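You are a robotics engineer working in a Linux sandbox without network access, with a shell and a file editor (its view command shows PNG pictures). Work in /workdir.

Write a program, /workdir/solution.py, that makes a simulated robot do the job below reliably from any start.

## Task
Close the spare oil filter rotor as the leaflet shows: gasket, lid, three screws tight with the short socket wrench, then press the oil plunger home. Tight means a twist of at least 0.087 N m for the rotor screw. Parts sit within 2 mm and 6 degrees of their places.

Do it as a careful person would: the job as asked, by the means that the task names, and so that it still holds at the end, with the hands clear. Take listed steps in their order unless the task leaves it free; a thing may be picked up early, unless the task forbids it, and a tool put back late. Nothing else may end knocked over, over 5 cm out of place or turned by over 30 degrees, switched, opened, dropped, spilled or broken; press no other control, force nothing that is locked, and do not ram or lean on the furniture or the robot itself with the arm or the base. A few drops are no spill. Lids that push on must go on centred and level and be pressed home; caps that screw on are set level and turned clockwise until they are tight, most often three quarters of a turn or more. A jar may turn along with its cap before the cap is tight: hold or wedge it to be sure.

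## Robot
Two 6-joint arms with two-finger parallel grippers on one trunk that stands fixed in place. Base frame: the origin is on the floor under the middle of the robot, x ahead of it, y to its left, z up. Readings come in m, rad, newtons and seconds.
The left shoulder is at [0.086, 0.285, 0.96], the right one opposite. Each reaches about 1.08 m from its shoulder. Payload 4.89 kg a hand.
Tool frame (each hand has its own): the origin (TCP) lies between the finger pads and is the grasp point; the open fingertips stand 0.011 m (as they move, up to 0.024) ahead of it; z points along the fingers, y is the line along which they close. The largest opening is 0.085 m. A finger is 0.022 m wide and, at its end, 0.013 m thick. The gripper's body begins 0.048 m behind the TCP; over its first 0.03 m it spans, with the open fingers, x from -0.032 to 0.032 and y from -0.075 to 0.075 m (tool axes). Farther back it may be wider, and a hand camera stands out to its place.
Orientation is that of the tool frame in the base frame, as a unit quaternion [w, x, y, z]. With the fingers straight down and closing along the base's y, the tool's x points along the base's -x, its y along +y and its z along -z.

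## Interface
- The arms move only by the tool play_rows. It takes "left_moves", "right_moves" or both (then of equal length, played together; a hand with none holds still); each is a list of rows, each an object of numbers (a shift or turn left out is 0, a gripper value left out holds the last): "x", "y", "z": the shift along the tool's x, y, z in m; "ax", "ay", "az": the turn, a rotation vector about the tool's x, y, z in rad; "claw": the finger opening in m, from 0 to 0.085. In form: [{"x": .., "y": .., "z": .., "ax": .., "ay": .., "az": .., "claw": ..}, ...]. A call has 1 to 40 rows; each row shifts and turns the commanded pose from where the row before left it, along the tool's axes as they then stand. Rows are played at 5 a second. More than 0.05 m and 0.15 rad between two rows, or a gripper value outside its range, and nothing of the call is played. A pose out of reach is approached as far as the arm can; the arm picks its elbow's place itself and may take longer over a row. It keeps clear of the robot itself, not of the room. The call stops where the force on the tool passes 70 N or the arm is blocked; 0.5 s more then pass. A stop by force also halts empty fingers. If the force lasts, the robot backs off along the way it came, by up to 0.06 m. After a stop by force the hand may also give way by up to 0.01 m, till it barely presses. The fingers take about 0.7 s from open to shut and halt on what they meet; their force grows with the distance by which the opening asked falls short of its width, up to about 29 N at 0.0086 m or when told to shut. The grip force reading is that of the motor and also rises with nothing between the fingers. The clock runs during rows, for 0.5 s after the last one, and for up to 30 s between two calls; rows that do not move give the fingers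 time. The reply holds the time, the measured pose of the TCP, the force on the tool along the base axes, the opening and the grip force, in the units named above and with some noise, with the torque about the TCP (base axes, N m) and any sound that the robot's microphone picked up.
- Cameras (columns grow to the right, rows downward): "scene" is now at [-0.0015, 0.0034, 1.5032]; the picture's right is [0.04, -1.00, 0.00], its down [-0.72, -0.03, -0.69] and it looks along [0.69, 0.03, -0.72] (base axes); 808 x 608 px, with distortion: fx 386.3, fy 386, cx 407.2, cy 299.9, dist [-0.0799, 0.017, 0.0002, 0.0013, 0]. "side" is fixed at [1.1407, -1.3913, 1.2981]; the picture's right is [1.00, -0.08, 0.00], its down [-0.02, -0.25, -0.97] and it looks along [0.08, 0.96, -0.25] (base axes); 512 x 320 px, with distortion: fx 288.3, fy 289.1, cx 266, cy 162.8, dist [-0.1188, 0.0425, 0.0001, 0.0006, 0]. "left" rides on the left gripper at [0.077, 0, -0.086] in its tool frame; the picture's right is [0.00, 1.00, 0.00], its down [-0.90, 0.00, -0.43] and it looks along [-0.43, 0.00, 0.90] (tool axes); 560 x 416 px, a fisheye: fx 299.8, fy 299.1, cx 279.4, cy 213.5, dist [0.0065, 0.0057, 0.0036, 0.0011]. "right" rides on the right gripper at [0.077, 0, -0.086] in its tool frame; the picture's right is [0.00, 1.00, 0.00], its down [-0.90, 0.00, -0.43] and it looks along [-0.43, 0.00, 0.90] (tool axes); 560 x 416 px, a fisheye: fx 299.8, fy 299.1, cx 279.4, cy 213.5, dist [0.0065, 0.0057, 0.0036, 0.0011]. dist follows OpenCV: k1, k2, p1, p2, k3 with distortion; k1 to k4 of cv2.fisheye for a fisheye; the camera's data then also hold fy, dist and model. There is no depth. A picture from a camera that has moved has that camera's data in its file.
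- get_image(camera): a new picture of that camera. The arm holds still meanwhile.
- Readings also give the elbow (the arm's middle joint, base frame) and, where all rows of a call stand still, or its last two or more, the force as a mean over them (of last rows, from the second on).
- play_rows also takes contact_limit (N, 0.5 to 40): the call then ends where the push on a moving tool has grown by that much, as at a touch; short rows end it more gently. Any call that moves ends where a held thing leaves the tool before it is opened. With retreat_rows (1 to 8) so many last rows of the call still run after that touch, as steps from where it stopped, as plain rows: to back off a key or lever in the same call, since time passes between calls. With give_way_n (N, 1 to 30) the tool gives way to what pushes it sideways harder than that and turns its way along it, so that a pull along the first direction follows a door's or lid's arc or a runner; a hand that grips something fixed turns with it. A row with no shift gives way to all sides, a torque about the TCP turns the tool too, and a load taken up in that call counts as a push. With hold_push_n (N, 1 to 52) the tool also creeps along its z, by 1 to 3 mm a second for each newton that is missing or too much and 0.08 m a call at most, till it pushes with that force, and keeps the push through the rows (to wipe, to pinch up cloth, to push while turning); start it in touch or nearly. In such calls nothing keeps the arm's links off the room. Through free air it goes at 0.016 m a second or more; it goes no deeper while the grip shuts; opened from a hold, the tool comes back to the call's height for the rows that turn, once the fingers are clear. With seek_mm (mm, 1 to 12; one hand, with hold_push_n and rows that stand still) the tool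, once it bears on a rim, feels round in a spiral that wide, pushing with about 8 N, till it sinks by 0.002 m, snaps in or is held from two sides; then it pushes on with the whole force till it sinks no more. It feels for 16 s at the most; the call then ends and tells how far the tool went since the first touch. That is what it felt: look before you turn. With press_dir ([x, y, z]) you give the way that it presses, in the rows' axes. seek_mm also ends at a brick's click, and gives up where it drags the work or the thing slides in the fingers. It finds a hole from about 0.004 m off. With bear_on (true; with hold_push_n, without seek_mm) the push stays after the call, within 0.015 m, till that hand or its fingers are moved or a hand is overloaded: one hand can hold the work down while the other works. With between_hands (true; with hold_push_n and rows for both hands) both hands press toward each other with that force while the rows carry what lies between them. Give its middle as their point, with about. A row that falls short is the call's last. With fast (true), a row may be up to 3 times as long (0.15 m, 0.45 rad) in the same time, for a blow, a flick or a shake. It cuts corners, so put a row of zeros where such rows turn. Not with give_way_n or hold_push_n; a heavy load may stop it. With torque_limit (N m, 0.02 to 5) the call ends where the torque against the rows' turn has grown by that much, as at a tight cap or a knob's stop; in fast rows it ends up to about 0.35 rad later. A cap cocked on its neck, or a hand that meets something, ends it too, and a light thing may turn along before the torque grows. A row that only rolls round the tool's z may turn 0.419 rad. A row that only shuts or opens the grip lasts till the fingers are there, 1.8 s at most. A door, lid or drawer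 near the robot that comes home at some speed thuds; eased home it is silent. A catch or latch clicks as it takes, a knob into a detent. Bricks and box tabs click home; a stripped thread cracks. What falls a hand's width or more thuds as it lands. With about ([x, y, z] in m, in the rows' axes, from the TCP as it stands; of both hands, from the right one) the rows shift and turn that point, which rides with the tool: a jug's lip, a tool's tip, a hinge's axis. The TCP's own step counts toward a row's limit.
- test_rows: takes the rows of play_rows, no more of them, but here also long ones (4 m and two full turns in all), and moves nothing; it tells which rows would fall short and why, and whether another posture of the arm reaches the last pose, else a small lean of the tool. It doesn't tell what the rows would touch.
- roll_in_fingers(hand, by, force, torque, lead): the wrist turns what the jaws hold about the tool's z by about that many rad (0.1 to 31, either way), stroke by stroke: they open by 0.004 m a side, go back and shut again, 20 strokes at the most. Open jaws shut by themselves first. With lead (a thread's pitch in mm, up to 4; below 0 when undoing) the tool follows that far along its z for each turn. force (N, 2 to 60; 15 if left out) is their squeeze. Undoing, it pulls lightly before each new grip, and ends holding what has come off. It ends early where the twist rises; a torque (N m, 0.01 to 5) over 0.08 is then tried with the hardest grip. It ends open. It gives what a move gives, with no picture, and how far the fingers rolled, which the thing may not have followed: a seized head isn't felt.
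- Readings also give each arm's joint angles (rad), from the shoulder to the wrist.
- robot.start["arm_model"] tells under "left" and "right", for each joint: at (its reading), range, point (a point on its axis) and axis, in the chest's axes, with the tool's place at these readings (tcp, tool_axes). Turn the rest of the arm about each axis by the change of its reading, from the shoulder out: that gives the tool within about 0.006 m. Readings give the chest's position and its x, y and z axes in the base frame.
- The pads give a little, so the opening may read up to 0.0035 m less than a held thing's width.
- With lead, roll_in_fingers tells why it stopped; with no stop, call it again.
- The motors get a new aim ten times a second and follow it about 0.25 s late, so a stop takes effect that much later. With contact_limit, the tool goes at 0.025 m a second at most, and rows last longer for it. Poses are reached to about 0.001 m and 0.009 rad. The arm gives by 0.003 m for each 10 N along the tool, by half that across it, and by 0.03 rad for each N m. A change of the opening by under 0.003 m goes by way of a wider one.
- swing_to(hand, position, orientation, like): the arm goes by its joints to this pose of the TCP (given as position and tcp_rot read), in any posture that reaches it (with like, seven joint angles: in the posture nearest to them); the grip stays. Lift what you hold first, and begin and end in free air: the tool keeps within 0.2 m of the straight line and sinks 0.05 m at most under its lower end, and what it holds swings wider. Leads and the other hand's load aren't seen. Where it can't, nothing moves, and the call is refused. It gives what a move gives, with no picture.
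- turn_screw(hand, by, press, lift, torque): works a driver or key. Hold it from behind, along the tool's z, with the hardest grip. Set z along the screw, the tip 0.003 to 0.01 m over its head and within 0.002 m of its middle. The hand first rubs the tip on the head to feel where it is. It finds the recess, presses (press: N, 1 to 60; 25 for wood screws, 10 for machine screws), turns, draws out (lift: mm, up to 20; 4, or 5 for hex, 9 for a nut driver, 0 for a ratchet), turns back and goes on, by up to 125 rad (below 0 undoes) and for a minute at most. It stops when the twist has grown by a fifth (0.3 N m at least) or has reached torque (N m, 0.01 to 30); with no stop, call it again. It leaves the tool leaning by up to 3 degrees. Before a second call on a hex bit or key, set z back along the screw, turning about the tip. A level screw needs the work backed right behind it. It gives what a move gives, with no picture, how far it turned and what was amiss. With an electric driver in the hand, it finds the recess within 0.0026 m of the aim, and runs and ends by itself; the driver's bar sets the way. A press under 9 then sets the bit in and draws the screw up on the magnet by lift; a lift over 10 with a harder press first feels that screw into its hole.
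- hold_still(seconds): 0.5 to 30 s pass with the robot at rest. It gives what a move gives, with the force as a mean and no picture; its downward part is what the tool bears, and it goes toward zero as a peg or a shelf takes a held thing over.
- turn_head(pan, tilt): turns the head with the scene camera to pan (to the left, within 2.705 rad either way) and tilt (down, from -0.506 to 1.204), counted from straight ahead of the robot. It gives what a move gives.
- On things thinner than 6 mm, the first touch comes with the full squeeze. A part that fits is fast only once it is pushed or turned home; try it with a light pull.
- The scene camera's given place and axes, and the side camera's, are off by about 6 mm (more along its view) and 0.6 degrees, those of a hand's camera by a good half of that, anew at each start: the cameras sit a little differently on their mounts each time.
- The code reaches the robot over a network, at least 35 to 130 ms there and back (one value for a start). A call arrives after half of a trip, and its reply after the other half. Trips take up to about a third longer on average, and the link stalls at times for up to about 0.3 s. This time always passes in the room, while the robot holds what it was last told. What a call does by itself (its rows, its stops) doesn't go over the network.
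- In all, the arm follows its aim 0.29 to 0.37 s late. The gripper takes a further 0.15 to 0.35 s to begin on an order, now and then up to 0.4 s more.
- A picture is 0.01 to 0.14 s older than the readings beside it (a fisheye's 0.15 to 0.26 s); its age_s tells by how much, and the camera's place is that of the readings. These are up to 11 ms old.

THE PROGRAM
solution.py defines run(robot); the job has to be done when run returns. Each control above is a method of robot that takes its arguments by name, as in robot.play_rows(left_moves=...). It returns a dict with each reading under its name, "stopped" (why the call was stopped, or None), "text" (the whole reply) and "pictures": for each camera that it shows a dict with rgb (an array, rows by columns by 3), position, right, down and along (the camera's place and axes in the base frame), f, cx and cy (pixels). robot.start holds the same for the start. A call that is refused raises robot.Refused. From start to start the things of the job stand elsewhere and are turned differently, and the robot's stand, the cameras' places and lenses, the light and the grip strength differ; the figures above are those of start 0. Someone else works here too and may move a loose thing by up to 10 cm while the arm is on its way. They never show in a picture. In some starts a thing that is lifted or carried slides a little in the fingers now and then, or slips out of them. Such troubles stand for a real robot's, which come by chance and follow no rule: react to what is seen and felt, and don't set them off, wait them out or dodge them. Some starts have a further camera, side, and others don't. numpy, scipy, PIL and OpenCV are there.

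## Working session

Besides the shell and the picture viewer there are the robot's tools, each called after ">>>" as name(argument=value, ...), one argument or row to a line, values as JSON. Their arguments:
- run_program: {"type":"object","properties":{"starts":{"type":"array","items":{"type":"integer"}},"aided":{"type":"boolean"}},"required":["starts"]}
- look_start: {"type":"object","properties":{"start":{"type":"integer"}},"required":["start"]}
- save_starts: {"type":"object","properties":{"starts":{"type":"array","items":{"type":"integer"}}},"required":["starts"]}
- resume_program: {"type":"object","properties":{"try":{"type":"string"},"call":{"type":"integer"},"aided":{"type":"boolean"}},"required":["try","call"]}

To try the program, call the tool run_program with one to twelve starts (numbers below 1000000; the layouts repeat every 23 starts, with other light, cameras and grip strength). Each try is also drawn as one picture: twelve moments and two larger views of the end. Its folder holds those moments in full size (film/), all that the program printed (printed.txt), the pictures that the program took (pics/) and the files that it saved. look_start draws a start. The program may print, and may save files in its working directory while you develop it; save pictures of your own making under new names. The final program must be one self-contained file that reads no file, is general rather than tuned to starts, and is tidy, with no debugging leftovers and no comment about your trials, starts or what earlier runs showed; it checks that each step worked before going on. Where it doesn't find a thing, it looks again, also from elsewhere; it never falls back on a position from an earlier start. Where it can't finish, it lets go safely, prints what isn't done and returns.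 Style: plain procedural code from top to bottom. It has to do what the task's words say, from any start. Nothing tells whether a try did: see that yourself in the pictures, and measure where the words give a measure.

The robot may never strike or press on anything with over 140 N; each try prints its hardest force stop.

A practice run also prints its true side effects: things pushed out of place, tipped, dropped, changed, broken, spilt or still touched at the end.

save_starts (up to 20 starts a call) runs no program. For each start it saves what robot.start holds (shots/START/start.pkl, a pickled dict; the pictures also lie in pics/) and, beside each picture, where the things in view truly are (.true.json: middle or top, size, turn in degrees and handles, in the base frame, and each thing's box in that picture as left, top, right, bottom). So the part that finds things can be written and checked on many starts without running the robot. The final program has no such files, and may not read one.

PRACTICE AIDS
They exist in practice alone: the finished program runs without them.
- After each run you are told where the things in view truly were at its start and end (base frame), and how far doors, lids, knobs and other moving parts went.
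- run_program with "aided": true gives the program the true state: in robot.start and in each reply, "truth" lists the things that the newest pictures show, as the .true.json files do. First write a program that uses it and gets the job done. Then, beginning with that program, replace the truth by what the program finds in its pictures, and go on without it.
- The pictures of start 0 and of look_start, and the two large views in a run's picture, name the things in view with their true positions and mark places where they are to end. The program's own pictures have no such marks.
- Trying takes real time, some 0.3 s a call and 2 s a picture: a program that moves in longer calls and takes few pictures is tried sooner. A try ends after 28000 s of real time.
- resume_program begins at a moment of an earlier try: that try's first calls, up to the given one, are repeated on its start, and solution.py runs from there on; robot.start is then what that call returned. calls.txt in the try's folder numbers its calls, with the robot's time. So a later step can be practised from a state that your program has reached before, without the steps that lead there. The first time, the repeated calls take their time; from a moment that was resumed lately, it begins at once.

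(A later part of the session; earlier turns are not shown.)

>>> run_program(
  starts=[23,24,25,26,27,28,29,30,31,32,33,34],
  aided=true,
)

```text
start 23: the program ran to its end; ended at 350 s after 215 calls; force stops 0; side effects: none; picture: runs/029_start23/film.png
truly, at the start (base frame, m): rotor gasket middle [0.675, 0.23, 0.753], turned -65.0 degrees; rotor lid middle [0.83, 0.254, 0.752], turned -74.0 degrees; rotor screw middle [0.613, 0.144, 0.748], turned -158.0 degrees; oil plunger middle [0.747, -0.076, 0.751], turned -95.0 degrees; short socket wrench middle [0.8, -0.13, 0.807], turned 0.0 degrees; clogged air filter middle [0.79, -0.355, 0.775], turned -90.0 degrees
truly, at the end (base frame, m): rotor gasket middle [0.735, 0.07, 0.793], turned 29.0 degrees; rotor lid middle [0.735, 0.07, 0.8], turned -90.0 degrees; rotor screw middle [0.624, 0.133, 0.748], turned -53.0 degrees; rotor screw middle [0.77, -0.14, 0.745], turned -12.0 degrees; rotor screw middle [0.725, 0.212, 0.744], turned 157.0 degrees; oil plunger middle [0.76, -0.132, 0.747], turned -18.0 degrees; clogged air filter middle [0.79, -0.355, 0.775], turned -90.0 degrees; short socket wrench middle [0.784, -0.077, 0.803], turned 11.0 degrees; oil filter leaflet middle [0.957, -0.039, 0.873], turned -94.0 degrees; wing nut middle [0.735, -0.52, 0.851], turned -90.0 degrees; air cleaner cover middle [0.735, -0.52, 0.814], turned -90.0 degrees; air cleaner leaflet middle [0.976, -0.52, 0.873], turned -90.0 degrees

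start 24: the program ran to its end; ended at 319 s after 204 calls; force stops 0; side effects: none; picture: runs/029_start24/film.png
truly, at the start (base frame, m): rotor gasket middle [0.725, 0.23, 0.753], turned -65.0 degrees; rotor lid middle [0.837, 0.197, 0.752], turned 107.0 degrees; rotor screw middle [0.674, 0.038, 0.748], turned 143.0 degrees; rotor screw middle [0.674, 0.155, 0.748], turned -30.0 degrees; oil plunger middle [0.802, -0.216, 0.751], turned -108.0 degrees; short socket wrench middle [0.85, -0.13, 0.807], turned 0.0 degrees; clogged air filter middle [0.84, -0.355, 0.775], turned -90.0 degrees
truly, at the end (base frame, m): rotor gasket middle [0.785, 0.07, 0.793], turned 149.0 degrees; rotor lid middle [0.785, 0.07, 0.8], turned 150.0 degrees; rotor screw middle [0.812, -0.076, 0.744], turned 40.0 degrees; rotor screw middle [0.732, 0.228, 0.745], turned 150.0 degrees; rotor screw middle [0.719, 0.101, 0.748], turned -34.0 degrees; oil plunger middle [0.752, -0.162, 0.748], turned 0.0 degrees; clogged air filter middle [0.84, -0.355, 0.775], turned -90.0 degrees; oil filter leaflet middle [1.026, 0.07, 0.873], turned -90.0 degrees; wing nut middle [0.785, -0.52, 0.851], turned -90.0 degrees; air cleaner cover middle [0.785, -0.52, 0.814], turned -90.0 degrees; short socket wrench middle [0.776, -0.087, 0.751], turned 1.0 degrees; air cleaner leaflet middle [1.026, -0.52, 0.873], turned -90.0 degrees; red scrap tray middle [0.785, -0.705, 0.756], turned -90.0 degrees

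start 25: the program ran to its end; ended at 433 s after 253 calls; force stops 0; side effects: none; picture: runs/029_start25/film.png
truly, at the start (base frame, m): rotor gasket middle [0.675, 0.23, 0.753], turned -65.0 degrees; rotor lid middle [0.804, 0.284, 0.752], turned -92.0 degrees; rotor screw middle [0.672, 0.149, 0.748], turned -121.0 degrees; rotor screw middle [0.84, 0.02, 0.748], turned 112.0 degrees; rotor screw middle [0.764, -0.13, 0.748], turned -147.0 degrees; oil plunger middle [0.717, -0.072, 0.751], turned 164.0 degrees; short socket wrench middle [0.8, -0.13, 0.807], turned 0.0 degrees; clogged air filter middle [0.79, -0.355, 0.775], turned -90.0 degrees; wing nut middle [0.735, -0.52, 0.851], turned -90.0 degrees
truly, at the end (base frame, m): rotor gasket middle [0.735, 0.07, 0.793], turned 30.0 degrees; rotor lid middle [0.736, 0.07, 0.8], turned -90.0 degrees; rotor screw middle [0.707, -0.071, 0.745], turned -179.0 degrees; rotor screw middle [0.824, 0.126, 0.748], turned 60.0 degrees; rotor screw middle [0.766, -0.138, 0.745], turned -160.0 degrees; oil plunger middle [0.719, 0.006, 0.751], turned 169.0 degrees; clogged air filter middle [0.79, -0.355, 0.775], turned -90.0 degrees; oil filter leaflet middle [0.973, -0.012, 0.873], turned -89.0 degrees; short socket wrench middle [0.753, -0.028, 0.772], turned 8.0 degrees; wing nut middle [0.735, -0.52, 0.851], turned -90.0 degrees; air cleaner cover middle [0.735, -0.52, 0.814], turned -90.0 degrees; air cleaner leaflet middle [0.976, -0.52, 0.873], turned -90.0 degrees

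start 26: the program ran to its end; ended at 531 s after 311 calls; force stops 0; side effects: none; picture: runs/029_start26/film.png
truly, at the start (base frame, m): rotor gasket middle [0.675, 0.13, 0.753], turned -65.0 degrees; rotor lid middle [0.801, 0.117, 0.752], turned -84.0 degrees; rotor screw middle [0.866, -0.197, 0.748], turned -129.0 degrees; rotor screw middle [0.746, -0.147, 0.748], turned -56.0 degrees; rotor screw middle [0.731, -0.11, 0.748], turned 94.0 degrees; oil plunger middle [0.651, -0.025, 0.751], turned 24.0 degrees; short socket wrench middle [0.8, -0.23, 0.807], turned 0.0 degrees; oil filter leaflet middle [0.966, 0.065, 0.873], turned -93.0 degrees
truly, at the end (base frame, m): rotor gasket middle [0.776, 0.023, 0.747], turned 122.0 degrees; rotor lid middle [0.746, 0.134, 0.752], turned -153.0 degrees; rotor screw middle [0.857, -0.23, 0.744], turned -18.0 degrees; rotor screw middle [0.734, -0.138, 0.744], turned -5.0 degrees; rotor screw middle [0.69, -0.119, 0.745], turned 144.0 degrees; oil plunger middle [0.657, 0.035, 0.748], turned 29.0 degrees; oil filter leaflet middle [0.966, 0.065, 0.873], turned -93.0 degrees; short socket wrench middle [0.778, -0.174, 0.803], turned -3.0 degrees; clogged air filter middle [0.79, -0.455, 0.775], turned -90.0 degrees; wing nut middle [0.735, -0.62, 0.851], turned -90.0 degrees; air cleaner cover middle [0.735, -0.62, 0.814], turned -90.0 degrees; air cleaner leaflet middle [0.976, -0.62, 0.873], turned -90.0 degrees

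start 27: the program ran to its end; ended at 329 s after 205 calls; force stops 0; side effects: of screw2 on the floor; of screw3 on the floor; picture: runs/029_start27/film.png
truly, at the start (base frame, m): rotor gasket middle [0.675, 0.23, 0.753], turned -65.0 degrees; rotor lid middle [0.827, 0.225, 0.752], turned -158.0 degrees; rotor screw middle [0.638, 0.053, 0.748], turned -15.0 degrees; rotor screw middle [0.615, -0.197, 0.748], turned 36.0 degrees; oil plunger middle [0.759, -0.05, 0.751], turned 111.0 degrees; short socket wrench middle [0.8, -0.13, 0.807], turned 0.0 degrees; clogged air filter middle [0.79, -0.355, 0.775], turned -90.0 degrees; wing nut middle [0.735, -0.52, 0.851], turned -90.0 degrees; air cleaner cover middle [0.735, -0.52, 0.814], turned -90.0 degrees
truly, at the end (base frame, m): rotor gasket middle [0.735, 0.07, 0.793], turned 31.0 degrees; rotor lid middle [0.735, 0.07, 0.8], turned 150.0 degrees; rotor screw middle [0.77, 0.026, 0.753], turned 95.0 degrees; oil plunger middle [0.733, -0.112, 0.748], turned 161.0 degrees; clogged air filter middle [0.79, -0.355, 0.775], turned -90.0 degrees; oil filter leaflet middle [0.95, -0.066, 0.873], turned -94.0 degrees; wing nut middle [0.735, -0.52, 0.851], turned -90.0 degrees; air cleaner cover middle [0.735, -0.52, 0.814], turned -90.0 degrees; short socket wrench middle [0.754, -0.083, 0.756], turned 138.0 degrees; air cleaner leaflet middle [0.976, -0.52, 0.873], turned -90.0 degrees

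start 28: the program ran to its end; ended at 629 s after 402 calls; force stops 0; side effects: none; picture: runs/029_start28/film.png
truly, at the start (base frame, m): rotor gasket middle [0.675, 0.23, 0.753], turned -65.0 degrees; rotor lid middle [0.79, 0.198, 0.752], turned 78.0 degrees; rotor screw middle [0.72, -0.024, 0.748], turned 100.0 degrees; rotor screw middle [0.727, -0.217, 0.748], turned -37.0 degrees; rotor screw middle [0.647, 0.039, 0.748], turned 126.0 degrees; oil plunger middle [0.741, -0.063, 0.751], turned 47.0 degrees; short socket wrench middle [0.8, -0.13, 0.807], turned 0.0 degrees; clogged air filter middle [0.79, -0.355, 0.775], turned -90.0 degrees; wing nut middle [0.735, -0.52, 0.851], turned -90.0 degrees
truly, at the end (base frame, m): rotor gasket middle [0.666, 0.156, 0.751], turned 35.0 degrees; rotor lid middle [0.784, 0.181, 0.752], turned 81.0 degrees; rotor screw middle [0.721, -0.02, 0.748], turned 40.0 degrees; rotor screw middle [0.724, -0.148, 0.748], turned 0.0 degrees; rotor screw middle [0.667, 0.036, 0.744], turned -146.0 degrees; oil plunger middle [0.759, -0.08, 0.748], turned 29.0 degrees; clogged air filter middle [0.79, -0.355, 0.775], turned -90.0 degrees; oil filter leaflet middle [0.976, 0.07, 0.873], turned -90.0 degrees; short socket wrench middle [0.78, -0.067, 0.803], turned 9.0 degrees; wing nut middle [0.735, -0.52, 0.851], turned -90.0 degrees; air cleaner cover middle [0.735, -0.52, 0.814], turned -90.0 degrees; air cleaner leaflet middle [0.976, -0.52, 0.873], turned -90.0 degrees

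start 29: the program ran to its end; ended at 542 s after 328 calls; force stops 0; side effects: none; picture: runs/029_start29/film.png
truly, at the start (base frame, m): rotor gasket middle [0.675, 0.18, 0.753], turned -65.0 degrees; rotor lid middle [0.795, 0.184, 0.752], turned -147.0 degrees; rotor screw middle [0.783, -0.076, 0.748], turned -13.0 degrees; rotor screw middle [0.626, 0.101, 0.748], turned 16.0 degrees; rotor screw middle [0.641, -0.045, 0.748], turned -133.0 degrees; oil plunger middle [0.675, -0.008, 0.752], turned -142.0 degrees; short socket wrench middle [0.8, -0.18, 0.807], turned 0.0 degrees
truly, at the end (base frame, m): rotor gasket middle [0.718, 0.144, 0.75], turned -34.0 degrees; rotor lid middle [0.761, 0.119, 0.753], turned -137.0 degrees; rotor screw middle [0.855, 0.03, 0.745], turned -93.0 degrees; rotor screw middle [0.632, 0.09, 0.748], turned -8.0 degrees; rotor screw middle [0.66, -0.017, 0.744], turned -50.0 degrees; oil plunger middle [0.737, -0.067, 0.751], turned -155.0 degrees; oil filter leaflet middle [0.976, 0.02, 0.873], turned -90.0 degrees; clogged air filter middle [0.79, -0.405, 0.775], turned -90.0 degrees; short socket wrench middle [0.776, -0.079, 0.803], turned 10.0 degrees; wing nut middle [0.735, -0.57, 0.851], turned -90.0 degrees; air cleaner cover middle [0.735, -0.57, 0.814], turned -90.0 degrees; air cleaner leaflet middle [0.976, -0.57, 0.873], turned -90.0 degrees

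start 30: the program ran to its end; ended at 332 s after 208 calls; force stops 0; side effects: none; picture: runs/029_start30/film.png
truly, at the start (base frame, m): rotor gasket middle [0.675, 0.08, 0.753], turned -65.0 degrees; rotor lid middle [0.813, 0.156, 0.752], turned -149.0 degrees; rotor screw middle [0.617, -0.036, 0.748], turned 2.0 degrees; rotor screw middle [0.706, -0.135, 0.756], turned 106.0 degrees; oil plunger middle [0.651, -0.427, 0.751], turned -85.0 degrees; short socket wrench middle [0.8, -0.28, 0.807], turned 0.0 degrees
truly, at the end (base frame, m): rotor gasket middle [0.735, -0.08, 0.793], turned 30.0 degrees; rotor lid middle [0.736, -0.08, 0.8], turned -90.0 degrees; rotor screw middle [0.722, -0.063, 0.805], turned 13.0 degrees; rotor screw middle [0.718, -0.143, 0.745], turned -86.0 degrees; rotor screw middle [0.76, -0.076, 0.801], turned 39.0 degrees; oil plunger middle [0.763, -0.287, 0.747], turned -3.0 degrees; short socket wrench middle [0.798, -0.263, 0.843], turned 9.0 degrees; oil filter leaflet middle [0.976, -0.08, 0.873], turned -90.0 degrees; clogged air filter middle [0.79, -0.505, 0.775], turned -90.0 degrees; wing nut middle [0.735, -0.67, 0.851], turned -90.0 degrees; air cleaner cover middle [0.735, -0.67, 0.814], turned -90.0 degrees; air cleaner leaflet middle [0.976, -0.67, 0.873], turned -90.0 degrees

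start 31: the program ran to its end; ended at 523 s after 316 calls; force stops 0; side effects: none; picture: runs/029_start31/film.png
truly, at the start (base frame, m): rotor gasket middle [0.675, 0.13, 0.753], turned -65.0 degrees; rotor lid middle [0.795, 0.147, 0.752], turned 8.0 degrees; rotor screw middle [0.631, 0.22, 0.748], turned 118.0 degrees; rotor screw middle [0.647, -0.353, 0.748], turned 152.0 degrees; rotor screw middle [0.733, -0.138, 0.748], turned -131.0 degrees; oil plunger middle [0.777, -0.113, 0.751], turned -23.0 degrees; short socket wrench middle [0.8, -0.23, 0.807], turned 0.0 degrees; clogged air filter middle [0.79, -0.455, 0.775], turned -90.0 degrees; wing nut middle [0.735, -0.62, 0.851], turned -90.0 degrees; oil filter leaflet middle [0.976, -0.03, 0.873], turned -90.0 degrees; air cleaner cover middle [0.735, -0.62, 0.814], turned -90.0 degrees
truly, at the end (base frame, m): rotor gasket middle [0.633, 0.071, 0.748], turned -68.0 degrees; rotor lid middle [0.788, 0.129, 0.752], turned -78.0 degrees; rotor screw middle [0.69, 0.049, 0.745], turned 117.0 degrees; rotor screw middle [0.696, -0.146, 0.745], turned -11.0 degrees; rotor screw middle [0.739, -0.101, 0.744], turned -49.0 degrees; oil plunger middle [0.664, 0.314, 0.748], turned -47.0 degrees; oil filter leaflet middle [0.976, -0.03, 0.873], turned -90.0 degrees; clogged air filter middle [0.79, -0.455, 0.775], turned -90.0 degrees; short socket wrench middle [0.672, -0.111, 0.747], turned -96.0 degrees; wing nut middle [0.735, -0.62, 0.851], turned -90.0 degrees; air cleaner cover middle [0.735, -0.62, 0.814], turned -90.0 degrees; air cleaner leaflet middle [0.976, -0.62, 0.873], turned -90.0 degrees

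start 32: the program ran to its end; ended at 324 s after 198 calls; force stops 0; side effects: none; picture: runs/029_start32/film.png
truly, at the start (base frame, m): rotor gasket middle [0.725, 0.18, 0.753], turned -65.0 degrees; rotor lid middle [0.843, 0.114, 0.752], turned -127.0 degrees; rotor screw middle [0.697, 0.041, 0.748], turned 101.0 degrees; rotor screw middle [0.708, 0.012, 0.748], turned -83.0 degrees; rotor screw middle [0.668, -0.079, 0.748], turned 63.0 degrees; oil plunger middle [0.798, -0.119, 0.751], turned -75.0 degrees; short socket wrench middle [0.85, -0.18, 0.807], turned 0.0 degrees; clogged air filter middle [0.84, -0.405, 0.775], turned -90.0 degrees; wing nut middle [0.785, -0.57, 0.851], turned -90.0 degrees; air cleaner cover middle [0.785, -0.57, 0.814], turned -90.0 degrees
truly, at the end (base frame, m): rotor gasket middle [0.785, 0.02, 0.793], turned 30.0 degrees; rotor lid middle [0.784, 0.019, 0.8], turned 149.0 degrees; rotor screw middle [0.76, -0.021, 0.753], turned -148.0 degrees; rotor screw middle [0.76, -0.003, 0.805], turned 8.0 degrees; rotor screw middle [0.774, -0.007, 0.805], turned 33.0 degrees; oil plunger middle [0.764, -0.057, 0.748], turned -22.0 degrees; clogged air filter middle [0.84, -0.405, 0.775], turned -90.0 degrees; short socket wrench middle [0.803, -0.062, 0.803], turned 11.0 degrees; oil filter leaflet middle [1.008, 0.046, 0.873], turned -90.0 degrees; wing nut middle [0.785, -0.57, 0.851], turned -90.0 degrees; air cleaner cover middle [0.785, -0.57, 0.814], turned -90.0 degrees; air cleaner leaflet middle [1.026, -0.57, 0.873], turned -90.0 degrees

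start 33: the program ran to its end; ended at 591 s after 346 calls; force stops 0; side effects: none; picture: runs/029_start33/film.png
truly, at the start (base frame, m): rotor gasket middle [0.675, 0.28, 0.753], turned -65.0 degrees; rotor lid middle [0.716, 0.402, 0.752], turned -34.0 degrees; rotor screw middle [0.702, -0.069, 0.748], turned 112.0 degrees; rotor screw middle [0.809, 0.116, 0.748], turned -30.0 degrees; rotor screw middle [0.773, 0.017, 0.748], turned -67.0 degrees; oil plunger middle [0.733, 0.034, 0.751], turned -7.0 degrees; short socket wrench middle [0.8, -0.08, 0.807], turned 0.0 degrees; clogged air filter middle [0.79, -0.305, 0.775], turned -90.0 degrees; wing nut middle [0.735, -0.47, 0.851], turned -90.0 degrees; air cleaner cover middle [0.735, -0.47, 0.814], turned -90.0 degrees
truly, at the end (base frame, m): rotor gasket middle [0.717, 0.229, 0.748], turned 94.0 degrees; rotor lid middle [0.758, 0.204, 0.754], turned -29.0 degrees; rotor screw middle [0.712, -0.033, 0.748], turned 96.0 degrees; rotor screw middle [0.797, 0.123, 0.748], turned -37.0 degrees; rotor screw middle [0.774, 0.025, 0.744], turned -146.0 degrees; oil plunger middle [0.645, 0.054, 0.748], turned 77.0 degrees; clogged air filter middle [0.79, -0.305, 0.775], turned -90.0 degrees; short socket wrench middle [0.798, -0.031, 0.803], turned 11.0 degrees; oil filter leaflet middle [0.976, 0.12, 0.873], turned -90.0 degrees; wing nut middle [0.735, -0.47, 0.851], turned -90.0 degrees; air cleaner cover middle [0.735, -0.47, 0.814], turned -90.0 degrees; air cleaner leaflet middle [0.976, -0.47, 0.873], turned -90.0 degrees; red scrap tray middle [0.735, -0.655, 0.756], turned -90.0 degrees

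start 34: the program ran to its end; ended at 635 s after 387 calls; force stops 0; side effects: none; picture: runs/029_start34/film.png
truly, at the start (base frame, m): rotor gasket middle [0.675, 0.23, 0.753], turned -65.0 degrees; rotor lid middle [0.809, 0.36, 0.752], turned -59.0 degrees; rotor screw middle [0.653, 0.076, 0.748], turned 2.0 degrees; rotor screw middle [0.653, -0.21, 0.748], turned -28.0 degrees; rotor screw middle [0.838, 0.049, 0.748], turned -116.0 degrees; oil plunger middle [0.74, -0.034, 0.751], turned -79.0 degrees; short socket wrench middle [0.8, -0.13, 0.807], turned 0.0 degrees; clogged air filter middle [0.79, -0.355, 0.775], turned -90.0 degrees; wing nut middle [0.735, -0.52, 0.851], turned -90.0 degrees; air cleaner cover middle [0.735, -0.52, 0.814], turned -90.0 degrees; oil filter leaflet middle [0.976, 0.07, 0.873], turned -90.0 degrees; air cleaner leaflet middle [0.976, -0.52, 0.873], turned -90.0 degrees
truly, at the end (base frame, m): rotor gasket middle [0.705, 0.165, 0.752], turned -80.0 degrees; rotor lid middle [0.743, 0.173, 0.755], turned -47.0 degrees; rotor screw middle [0.661, 0.059, 0.745], turned 75.0 degrees; rotor screw middle [0.645, 0.114, 0.745], turned -161.0 degrees; rotor screw middle [0.814, 0.036, 0.748], turned 82.0 degrees; oil plunger middle [0.752, -0.016, 0.748], turned -138.0 degrees; clogged air filter middle [0.79, -0.355, 0.775], turned -90.0 degrees; oil filter leaflet middle [0.976, 0.07, 0.873], turned -90.0 degrees; short socket wrench middle [0.785, -0.089, 0.803], turned 12.0 degrees; wing nut middle [0.735, -0.52, 0.851], turned -90.0 degrees; air cleaner cover middle [0.735, -0.52, 0.814], turned -90.0 degrees; air cleaner leaflet middle [0.976, -0.52, 0.873], turned -90.0 degrees
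```

```bash
cd /workdir; ls; ls runs | tail -30; grep DROP runs/029_*/log.txt | cut -c1-220 | head -100
```

```text
__pycache__
build.sh
cal0.npy
cam.py
dset.py
kin.py
lg.sh
lib0.py
mkres.py
off.py
pics
runs
sc.sh
sh.py
shots
solution.py
src
start0
t1.py
t10.py
t11.py
t12.py
t13.py
t14.py
t15.py
t15p.py
t16.py
t17.py
t18.py
t19.py
t2.py
t20.py
t21.py
t22.py
t23.py
t24.py
t3.py
t4.py
t5.py
t6.py
t7.py
t8.py
t9.py
t_cal.py
t_list.py
t_mos.py
t_prof.py
t_q.py
t_show.py
t_tri.py
v
026_start6
026_start7
026_start8
026_start9
027_start0
027_start6
028_start46
028_start47
028_start49
028_start53
028_start55
028_start56
028_start58
028_start59
028_start61
028_start62
028_start64
028_start68
029_start23
029_start24
029_start25
029_start26
029_start27
029_start28
029_start29
029_start30
029_start31
029_start32
029_start33
029_start34
runs/029_start23/log.txt:183s/353 [c113 p31] DROP screw 28 from [-115.0,67.0] to ('[-110.0,64.0]', 0.748, 0)
runs/029_start23/log.txt:217s/394 [c133 p35] DROP screw 32 from [-19.0,21.0] to ('[-9.0,143.0]', 0.744, 71)
runs/029_start23/log.txt:298s/503 [c179 p43] DROP plunger 40 from [-10.0,-46.0] to ('[26.0,-201.0]', 0.747, 90)
runs/029_start23/log.txt:336s/564 [c201 p47] DROP wrench 44 from [56.0,-144.0] to ('[50.0,-146.0]', 0.803, 0)
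runs/029_start24/log.txt:171s/365 [c110 p31] DROP screw 28 from [-61.0,29.0] to ('[-66.0,32.0]', 0.748, 0)
runs/029_start24/log.txt:206s/406 [c129 p35] DROP screw 32 from [-7.0,-115.0] to ('[27.0,-145.0]', 0.744, 71)
runs/029_start24/log.txt:238s/447 [c151 p39] DROP screw 36 from [-45.0,6.0] to ('[-53.0,159.0]', 0.745, 100)
runs/029_start24/log.txt:271s/488 [c171 p43] DROP plunger 40 from [-21.0,-207.0] to ('[-11.0,-228.0]', 0.748, 90)
runs/029_start24/log.txt:306s/547 [c190 p47] DROP wrench 44 from [6.0,-70.0] to ('[-9.0,-156.0]', 0.751, 86)
runs/029_start25/log.txt:223s/420 [c132 p35] DROP screw 32 from [8.0,10.0] to ('[90.0,56.0]', 0.748, 180)
runs/029_start25/log.txt:304s/536 [c176 p43] DROP screw 40 from [11.0,-76.0] to ('[-27.0,-140.0]', 0.745, 95)
runs/029_start25/log.txt:378s/657 [c219 p51] DROP plunger 48 from [-11.0,-85.0] to ('[-15.0,-64.0]', 0.751, 180)
runs/029_start25/log.txt:418s/698 [c239 p55] DROP wrench 52 from [7.0,-37.0] to ('[19.0,-98.0]', 0.772, 73)
runs/029_start26/log.txt:120s/216 [c69 p25] DROP gasket 22 from [-24.0,57.0] to ('[41.0,52.0]', 0.747, 10)
runs/029_start26/log.txt:347s/595 [c197 p61] DROP lid 58 from [44.0,105.0] to ('[11.0,163.0]', 0.752, 180)
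runs/029_start26/log.txt:382s/634 [c218 p65] DROP screw 62 from [-4.0,-76.0] to ('[-45.0,-90.0]', 0.745, 100)
runs/029_start26/log.txt:416s/674 [c237 p69] DROP screw 66 from [8.0,-92.0] to ('[-1.0,-109.0]', 0.744, 71)
runs/029_start26/log.txt:477s/742 [c276 p74] DROP plunger 71 from [-56.0,5.0] to ('[-78.0,64.0]', 0.748, 90)
runs/029_start26/log.txt:517s/785 [c297 p78] DROP wrench 75 from [43.0,-150.0] to ('[43.0,-145.0]', 0.803, 0)
runs/029_start27/log.txt:175s/327 [c110 p31] DROP screw 28 from [-25.0,-50.0] to ('[-270.0,8.0]', 0.004, 71)
runs/029_start27/log.txt:206s/369 [c129 p35] DROP screw 32 from [-39.0,12.0] to ('[-155.0,181.0]', 0.005, 102)
runs/029_start27/log.txt:240s/414 [c148 p39] DROP screw 36 from [44.0,-29.0] to ('[35.0,-43.0]', 0.753, 102)
runs/029_start27/log.txt:274s/482 [c168 p43] DROP plunger 40 from [-7.0,-54.0] to ('[-14.0,-194.0]', 0.748, 90)
runs/029_start27/log.txt:315s/555 [c191 p47] DROP wrench 44 from [2.0,-24.0] to ('[19.0,-152.0]', 0.756, 81)
runs/029_start28/log.txt:114s/255 [c70 p25] DROP gasket 22 from [-14.0,37.0] to ('[-19.0,72.0]', 0.747, 10)
runs/029_start28/log.txt:166s/348 [c102 p33] DROP gasket 30 from [-7.0,25.0] to ('[-9.0,92.0]', 0.747, 170)
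runs/029_start28/log.txt:197s/390 [c122 p37] DROP lid 34 from [50.0,120.0] to ('[48.0,111.0]', 0.752, 0)
runs/029_start28/log.txt:481s/782 [c304 p73] DROP screw 70 from [-9.0,-214.0] to ('[-12.0,-218.0]', 0.748, 0)
runs/029_start28/log.txt:513s/821 [c324 p77] DROP screw 74 from [-76.0,-21.0] to ('[-69.0,-34.0]', 0.744, 71)
runs/029_start28/log.txt:546s/872 [c346 p81] DROP screw 78 from [-14.0,-89.0] to ('[-15.0,-90.0]', 0.748, 0)
runs/029_start28/log.txt:579s/908 [c367 p85] DROP plunger 82 from [-19.0,-71.0] to ('[23.0,-150.0]', 0.748, 90)
runs/029_start28/log.txt:616s/947 [c388 p89] DROP wrench 86 from [36.0,-138.0] to ('[44.0,-137.0]', 0.803, 0)
runs/029_start29/log.txt:118s/237 [c70 p25] DROP gasket 22 from [-45.0,119.0] to ('[-3.0,120.0]', 0.747, 10)
runs/029_start29/log.txt:350s/612 [c211 p65] DROP lid 62 from [33.0,99.0] to ('[26.0,100.0]', 0.753, 4)
runs/029_start29/log.txt:386s/658 [c230 p69] DROP screw 66 from [-100.0,75.0] to ('[-103.0,71.0]', 0.748, 0)
runs/029_start29/log.txt:422s/702 [c252 p73] DROP screw 70 from [-29.0,-30.0] to ('[-75.0,-36.0]', 0.744, 71)
runs/029_start29/log.txt:455s/742 [c272 p77] DROP screw 74 from [17.0,-40.0] to ('[120.0,11.0]', 0.745, 100)
runs/029_start29/log.txt:488s/785 [c292 p81] DROP plunger 78 from [-51.0,-25.0] to ('[2.0,-86.0]', 0.751, 0)
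runs/029_start29/log.txt:528s/835 [c314 p85] DROP wrench 82 from [46.0,-97.0] to ('[41.0,-98.0]', 0.803, 0)
runs/029_start30/log.txt:187s/383 [c116 p32] DROP screw 29 from [-18.0,14.0] to ('[-14.0,17.0]', 0.805, 0)
runs/029_start30/log.txt:219s/425 [c135 p36] DROP screw 33 from [30.0,2.0] to ('[24.0,4.0]', 0.801, 70)
runs/029_start30/log.txt:249s/466 [c154 p40] DROP screw 37 from [-25.0,-32.0] to ('[-16.0,-63.0]', 0.744, 71)
runs/029_start30/log.txt:282s/512 [c174 p44] DROP plunger 41 from [-5.0,-22.0] to ('[27.0,-207.0]', 0.747, 77)
runs/029_start30/log.txt:317s/575 [c194 p48] DROP wrench 45 from [60.0,-193.0] to ('[62.0,-183.0]', 0.843, 0)
runs/029_start31/log.txt:118s/256 [c71 p25] DROP gasket 22 from [-36.0,99.0] to ('[-91.0,105.0]', 0.748, 12)
runs/029_start31/log.txt:238s/420 [c146 p38] DROP lid 35 from [40.0,113.0] to ('[34.0,144.0]', 0.752, 0)
runs/029_start31/log.txt:272s/466 [c168 p42] DROP lid 39 from [16.0,69.0] to ('[53.0,159.0]', 0.752, 180)
runs/029_start31/log.txt:327s/567 [c201 p50] DROP screw 47 from [-51.0,118.0] to ('[-45.0,79.0]', 0.745, 97)
runs/029_start31/log.txt:358s/621 [c220 p54] DROP screw 51 from [-8.0,-80.0] to ('[1.0,-79.0]', 0.748, 0)
runs/029_start31/log.txt:439s/720 [c263 p62] DROP screw 59 from [-46.0,23.0] to ('[-39.0,-116.0]', 0.745, 102)
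runs/029_start31/log.txt:473s/764 [c283 p66] DROP plunger 63 from [18.0,-34.0] to ('[-71.0,344.0]', 0.748, 90)
runs/029_start31/log.txt:510s/804 [c302 p70] DROP wrench 67 from [23.0,-79.0] to ('[-63.0,-81.0]', 0.747, 91)
runs/029_start32/log.txt:177s/347 [c106 p31] DROP screw 28 from [-8.0,-25.0] to ('[-11.0,-28.0]', 0.805, 0)
runs/029_start32/log.txt:209s/390 [c125 p35] DROP screw 32 from [-36.0,-11.0] to ('[-25.0,-42.0]', 0.753, 100)
runs/029_start32/log.txt:241s/431 [c145 p39] DROP screw 36 from [-36.0,-19.0] to ('[-25.0,-24.0]', 0.805, 0)
runs/029_start32/log.txt:274s/473 [c164 p43] DROP plunger 40 from [-18.0,-81.0] to ('[-21.0,-78.0]', 0.748, 90)
runs/029_start32/log.txt:311s/533 [c184 p47] DROP wrench 44 from [21.0,-79.0] to ('[18.0,-83.0]', 0.803, 0)
runs/029_start33/log.txt:116s/250 [c68 p25] DROP gasket 22 from [-15.0,38.0] to ('[-16.0,106.0]', 0.748, 168)
runs/029_start33/log.txt:150s/305 [c88 p29] DROP lid 26 from [-7.0,106.0] to ('[18.0,93.0]', 0.754, 8)
runs/029_start33/log.txt:402s/689 [c228 p65] DROP screw 62 from [66.0,-1.0] to ('[63.0,3.0]', 0.748, 0)
runs/029_start33/log.txt:436s/728 [c247 p69] DROP screw 66 from [9.0,-48.0] to ('[40.0,-95.0]', 0.744, 70)
runs/029_start33/log.txt:470s/770 [c267 p73] DROP screw 70 from [-20.0,-162.0] to ('[-22.0,-153.0]', 0.748, 0)
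runs/029_start33/log.txt:577s/935 [c332 p97] DROP wrench 94 from [54.0,-144.0] to ('[64.0,-151.0]', 0.803, 0)
runs/029_start34/log.txt:115s/234 [c68 p25] DROP gasket 22 from [-36.0,94.0] to ('[-19.0,92.0]', 0.748, 12)
runs/029_start34/log.txt:399s/644 [c245 p61] DROP lid 58 from [31.0,118.0] to ('[9.0,103.0]', 0.755, 11)
runs/029_start34/log.txt:524s/820 [c314 p73] DROP screw 70 from [-62.0,5.0] to ('[-73.0,-11.0]', 0.745, 100) ('[-89.0,44.0]', 0.745, 100)
runs/029_start34/log.txt:554s/855 [c333 p77] DROP screw 74 from [57.0,-22.0] to ('[80.0,-34.0]', 0.748, 180)
runs/029_start34/log.txt:587s/890 [c353 p81] DROP plunger 78 from [3.0,-75.0] to ('[18.0,-86.0]', 0.748, 90)
runs/029_start34/log.txt:622s/924 [c373 p85] DROP wrench 82 from [51.0,-162.0] to ('[51.0,-159.0]', 0.803, 0)
```

```bash
cd /workdir; wc -l src/*; cat src/a_core.py src/b_cam.py
```

```text
  230 src/a_core.py
   87 src/b_cam.py
  169 src/c_match.py
  324 src/d_find.py
  143 src/e_plan.py
  339 src/f_steps.py
  112 src/g_wrench.py
   65 src/h_run.py
   42 src/x_collect.py
   22 src/x_common.py
   64 src/x_debug.py
   45 src/x_drop.py
   18 src/x_e1.py
   30 src/x_e2.py
   23 src/x_hand.py
   21 src/x_q.py
   33 src/x_res.py
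    2 src/x_state.py
 1769 total
"""Closes the spare oil filter rotor: gasket, lid, three screws, plunger.

All lengths are in m and all places in the base frame unless a name says otherwise.
"""
import cv2
import numpy as np
from scipy import fft, ndimage, signal
from scipy.optimize import least_squares
from scipy.spatial.transform import Rotation

HANDS = ("left", "right")
SIDE = {"left": 1.0, "right": -1.0}
OTHER = {"left": "right", "right": "left"}
UP = np.array([0.0, 0.0, 1.0])
DOWN = np.diag([-1.0, 1.0, -1.0])  # the tool's axes with the fingers straight down

state = {}  # the link to the robot, its newest readings and what has been found


class Snag(Exception):
    """A step did not work."""


# ---------------------------------------------------------------- geometry

def turn(vector):
    return Rotation.from_rotvec(vector).as_matrix()


def unit(vector):
    return vector / np.linalg.norm(vector, axis=-1, keepdims=True)


def heading(angle):
    return np.stack([np.cos(angle), np.sin(angle), np.zeros_like(angle)], -1)


def bearing(vector):
    return np.arctan2(vector[..., 1], vector[..., 0])


def wrap(angle, period=2 * np.pi):
    return (angle + period / 2) % period - period / 2


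def gap(a, b):
    """Distance as seen from above."""
    return np.linalg.norm((np.asarray(a) - b)[..., :2], axis=-1)


def at_height(point, z):
    return np.array([point[0], point[1], z])


def swing(a, b):
    """Rotation vector of the shortest turn from direction a to direction b."""
    axis = np.cross(a, b)
    sine = np.linalg.norm(axis)
    return axis * np.arctan2(sine, a @ b) / max(sine, 1e-12)


def rotation_vector(matrix):
    return Rotation.from_matrix(matrix).as_rotvec()


def attitude(yaw, pitch=0.0, roll=0.0):
    """Tool axes: turned by yaw, the fingers pitched away from the camera's side."""
    return turn(UP * yaw) @ turn([roll, -pitch, 0.0]) @ DOWN


def tilted(hand, yaw):
    """Tool axes with the fingers pointing half down and half toward the other hand."""
    return turn([-SIDE[hand] * np.pi / 4, 0.0, 0.0]) @ attitude(yaw)


# ---------------------------------------------------------------- arms

def order(control, **arguments):
    reply = getattr(state["robot"], control)(**arguments)
    state["now"].update(reply)
    return reply


def pose(hand):
    w, x, y, z = state["now"][hand + "_tcp_rot"]
    return np.array(state["now"][hand + "_position"]), Rotation.from_quat([x, y, z, w]).as_matrix()


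def opening(hand):
    return state["now"][hand + "_gripper_width"]


def arm_heading(hand, position):
    """The direction in which the arm points when its tool is at this place."""
    outward = position - state["arms"][hand]["point"][0]
    return bearing(outward) + SIDE[hand] * np.arcsin(0.134 / np.hypot(*outward[:2]))


def reachable(hand, position, axes):
    """Whether the arm takes this pose with some bend left in its elbow and wrist."""
    model = state["arms"][hand]
    home, limits = np.array(model["at"]), np.array(model["range"])
    pivots, spindles = np.array(model["point"]), np.array(model["axis"])
    goal = position - state["now"]["chest position"]
    angles = home.copy()
    angles[6] = SIDE[hand] * (split(hand, position, axes)[0] - arm_heading(hand, position))
    for _ in range(25):
        steps = turn(spindles * (angles - home)[:, None])
        frame, shift, lines = np.eye(3), np.zeros(3), []
        for step, pivot, spindle in zip(steps, pivots, spindles):
            lines.append((frame @ spindle, frame @ pivot + shift))
            shift, frame = shift + frame @ (pivot - step @ pivot), frame @ step
        tcp = frame @ model["tcp"] + shift
        miss = np.r_[goal - tcp, rotation_vector(axes @ model["tool_axes"] @ frame.T)]
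        if np.abs(miss).max() < 3e-4:
            inside = np.allclose(angles, np.clip(angles, *limits.T))
            return inside and angles[3] > 0.22 and abs(angles[6]) < 2.75
        direction, through = np.array(lines).transpose(1, 0, 2)
        jacobian = np.c_[np.cross(direction, tcp - through), direction].T
        change = np.linalg.lstsq(jacobian, miss, rcond=1e-4)[0]
        angles += change * min(1.0, 0.5 / np.abs(change).max())
    return False


def drawn_in(hand, position, axes):
    """The pose, shifted toward the arm's base if it is just out of reach."""
    inward = unit(at_height(state["arms"][hand]["point"][0] - position, 0.0))
    for distance in np.arange(0.0, 0.15, 0.005):
        if reachable(hand, position + distance * inward, axes):
            return position + distance * inward, axes
    return position, axes


def split(hand, position, axes):
    """Tool axes as a yaw, within half a turn of the arm's own heading, and a lean."""
    lean, pan = swing(-UP, axes[:, 2]), arm_heading(hand, position)
    return pan + wrap(bearing(-turn(-lean) @ axes[:, 0]) - pan), lean


def poses_between(hand, start, goal, count):
    (yaw0, lean0), (yaw1, lean1) = split(hand, *start), split(hand, *goal)
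    return [(start[0] + s * (goal[0] - start[0]),
             turn(lean0 + s * (lean1 - lean0)) @ attitude(yaw0 + s * (yaw1 - yaw0)))
            for s in np.linspace(0, 1, count + 1)]


def row_count(hand, start, goal):
    (yaw0, lean0), (yaw1, lean1) = split(hand, *start), split(hand, *goal)
    angle = abs(yaw1 - yaw0) + np.linalg.norm(lean1 - lean0)
    return int(max(np.linalg.norm(goal[0] - start[0]) / 0.045, angle / 0.14)) + 1


def rows_through(poses):
    rows = []
    for (p0, r0), (p1, r1) in zip(poses, poses[1:]):
        values = np.r_[r0.T @ (p1 - p0), rotation_vector(r0.T @ r1)]
        rows.append(dict(zip(("x", "y", "z", "ax", "ay", "az"), map(float, values))))
    return rows


def play(hand, rows, **limits):
    """Plays rows; returns whether a limit that was asked for ended them."""
    stopped = order("play_rows", **{hand + "_moves": rows}, **limits)["stopped"]
    if stopped and (not limits or "left the tool" in stopped):
        raise Snag(stopped)
    return bool(stopped)


def move_both(goals, claw=None):
    count = max(row_count(hand, pose(hand), goal) for hand, goal in goals.items())
    moves = {}
    for hand, goal in goals.items():
        moves[hand + "_moves"] = rows_through(poses_between(hand, pose(hand), goal, count)) + [{}]
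        if claw is not None and hand not in state["held"]:
            moves[hand + "_moves"][0]["claw"] = claw
    for first in range(0, count + 1, 40):
        reply = order("play_rows", **{key: rows[first:first + 40] for key, rows in moves.items()})
        if reply["stopped"]:
            raise Snag(reply["stopped"])


def move(hand, position, axes, claw=None):
    move_both({hand: (position, axes)}, claw)


def settle(hand, position, axes, lever=np.zeros(3), tolerance=0.0005):
    """Moves to a pose and corrects it till the tool's point at the lever is in its place."""
    move(hand, position, axes)
    for trim in range(4):
        here, frame = pose(hand)
        miss = position + axes @ lever - here - frame @ lever
        if np.all(np.abs(miss @ axes) < np.add(tolerance, 0.0001 * trim)):
            break
        play(hand, rows_through([(here, frame), (here + 0.7 * miss, frame)]))
    note("settle", trim, miss * 1e3, rotation_vector(axes @ frame.T) * 1e3, quiet=True)  #D


def feel(hand, way, step, force):
    """Moves by this vector in short steps; returns whether a touch ended the move."""
    here, frame = pose(hand)
    count = int(np.clip(np.linalg.norm(way) / step, 1, 38))
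    path = [(here + share * way, frame) for share in np.linspace(0, 1, count + 1)]
    return play(hand, rows_through(path) + [{}], contact_limit=force)


def withdraw(hand):
    """Backs the hand out along its fingers, up to the height at which it clears everything."""
    move(hand, *raised(hand, *pose(hand)))


def back_off(hand, distance=0.035):
    position, axes = pose(hand)
    move(hand, position - distance * axes[:, 2], axes)


def raised(hand, position, axes):
    return drawn_in(hand, position + axes[:, 2] * max(0.935 - position[2], 0.0) / axes[2, 2], axes)


def parked(hand):
    return np.array([0.62, 0.42 * SIDE[hand], 1.0]), DOWN


def travel(hand, position, axes, claw=None):
    """Goes up, across and down along the fingers, with the other hand out of the way."""
    for each in HANDS:
        if pose(each)[0][2] < raised(each, *pose(each))[0][2] - 0.005:
            withdraw(each)
    move_both({hand: raised(hand, position, axes), OTHER[hand]: parked(OTHER[hand])}, claw)
    move(hand, position, axes)


# ---------------------------------------------------------------- cameras

TABLE = 0.74


def fingertips(width):
    """How far the fingertips stand ahead of the TCP at this opening."""
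    return np.interp(width, [0.019, 0.04, 0.06, 0.074, 0.085], [0.024, 0.0224, 0.0192, 0.0154, 0.011])


def hand_boxes(width):
    """One side of the hand as boxes (low corner, high corner) in tool axes, from the fingertip back."""
    tip, half = fingertips(width), width / 2
    return np.array([((-0.011, half, tip - 0.038), (0.011, half + 0.013, tip)),
                     ((-0.014, half, tip - 0.05), (0.014, half + 0.022, tip - 0.032)),
                     ((-0.014, half, tip - 0.065), (0.014, half + 0.036, tip - 0.043)),
                     ((-0.02, 0.0, -0.09), (0.02, 0.072, tip - 0.068)),
                     ((-0.038, 0.0, -0.16), (0.038, 0.038, -0.048)),
                     ((0.0, 0.0, -0.13), (0.105, 0.03, -0.07)),
                     ((-0.068, 0.0, -0.13), (0.0, 0.025, -0.082))])


def lattice(*ranges):
    return np.stack(np.meshgrid(*ranges, indexing="ij"), -1)


def camera(view):
    """Place and axes of a view's camera, with the measured error of its mount taken out."""
    mount = state["mount"][view["hand"]]
    return view["position"] + view["frame"] @ mount[:3], view["frame"] @ turn(mount[3:])


def project(view, points):
    eye, frame = camera(view)
    ray = (points - eye) @ frame
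    off_axis = np.maximum(np.hypot(ray[..., 0], ray[..., 1]), 1e-9)
    angle = np.arctan2(off_axis, ray[..., 2])
    bent = angle * np.polyval(np.r_[view["dist"][::-1], 1.0], angle ** 2)
    return ray[..., :2] * (bent / off_axis)[..., None] * [view["f"], view["fy"]] + [view["cx"], view["cy"]]


def pixels(view, places):
    """Colours at these pixel places; NaN where the picture shows nothing of use."""
    table = places.reshape(-1, places.shape[-2], 2).astype(np.float32)
    colours = cv2.remap(view["colour"], table, None, cv2.INTER_LINEAR, borderValue=(np.nan,) * 3)
    return colours.reshape(*places.shape[:-1], 3)


def colours(view, points):
    return pixels(view, project(view, points))


def blank_out(view, hand):
    """Hides the part of a view that this hand's fingers cover."""
    position, axes = pose(hand)
    margin = 0.001 if state["mount"][hand].any() else 0.004
    for box in hand_boxes(opening(hand))[:4]:
        corners = lattice(*(box + [[-margin], [margin]]).T).reshape(-1, 3)
        for side in (1, -1):
            outline = np.clip(project(view, position + (corners * [1, side, 1]) @ axes.T), -999, 999)
            cv2.fillConvexPoly(view["colour"], cv2.convexHull(outline.astype(np.int32)), (np.nan,) * 3)


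def look(hand):
    """A picture from this hand: its own fingers are blanked and the bench's colour is 1, 1, 1."""
    view = dict(order("get_image", camera=hand)["pictures"][hand], hand=hand)
    left, _, right = np.linalg.svd(np.stack([view["right"], view["down"], view["along"]], 1))
    view.update(frame=left @ right, colour=view["rgb"].astype(np.float32) + 4.0)
    blank_out(view, hand)
    bench = lattice(np.arange(0.63, 0.86, 0.005), np.arange(-0.45, 0.42, 0.005), [TABLE])[:, :, 0]
    view["colour"] /= np.nanmedian(colours(view, bench), (0, 1))
    return view


def silhouette(view, backdrop):
    """A view in which all that differs from an earlier one from the same place is bright."""
    change = np.log(view["colour"] / backdrop["colour"])
    change = np.linalg.norm(change - np.nanmedian(change, (0, 1)), axis=-1, keepdims=True)
    return dict(view, colour=np.exp(np.tanh((change / 0.3) ** 2)).repeat(3, -1))


def tints(colour):
    """Lightness, redness and blueness as logarithms; all three are 0 for the bench."""
    red, green, blue = np.moveaxis(np.log(colour), -1, 0)
    return green, red - green, blue - green
```

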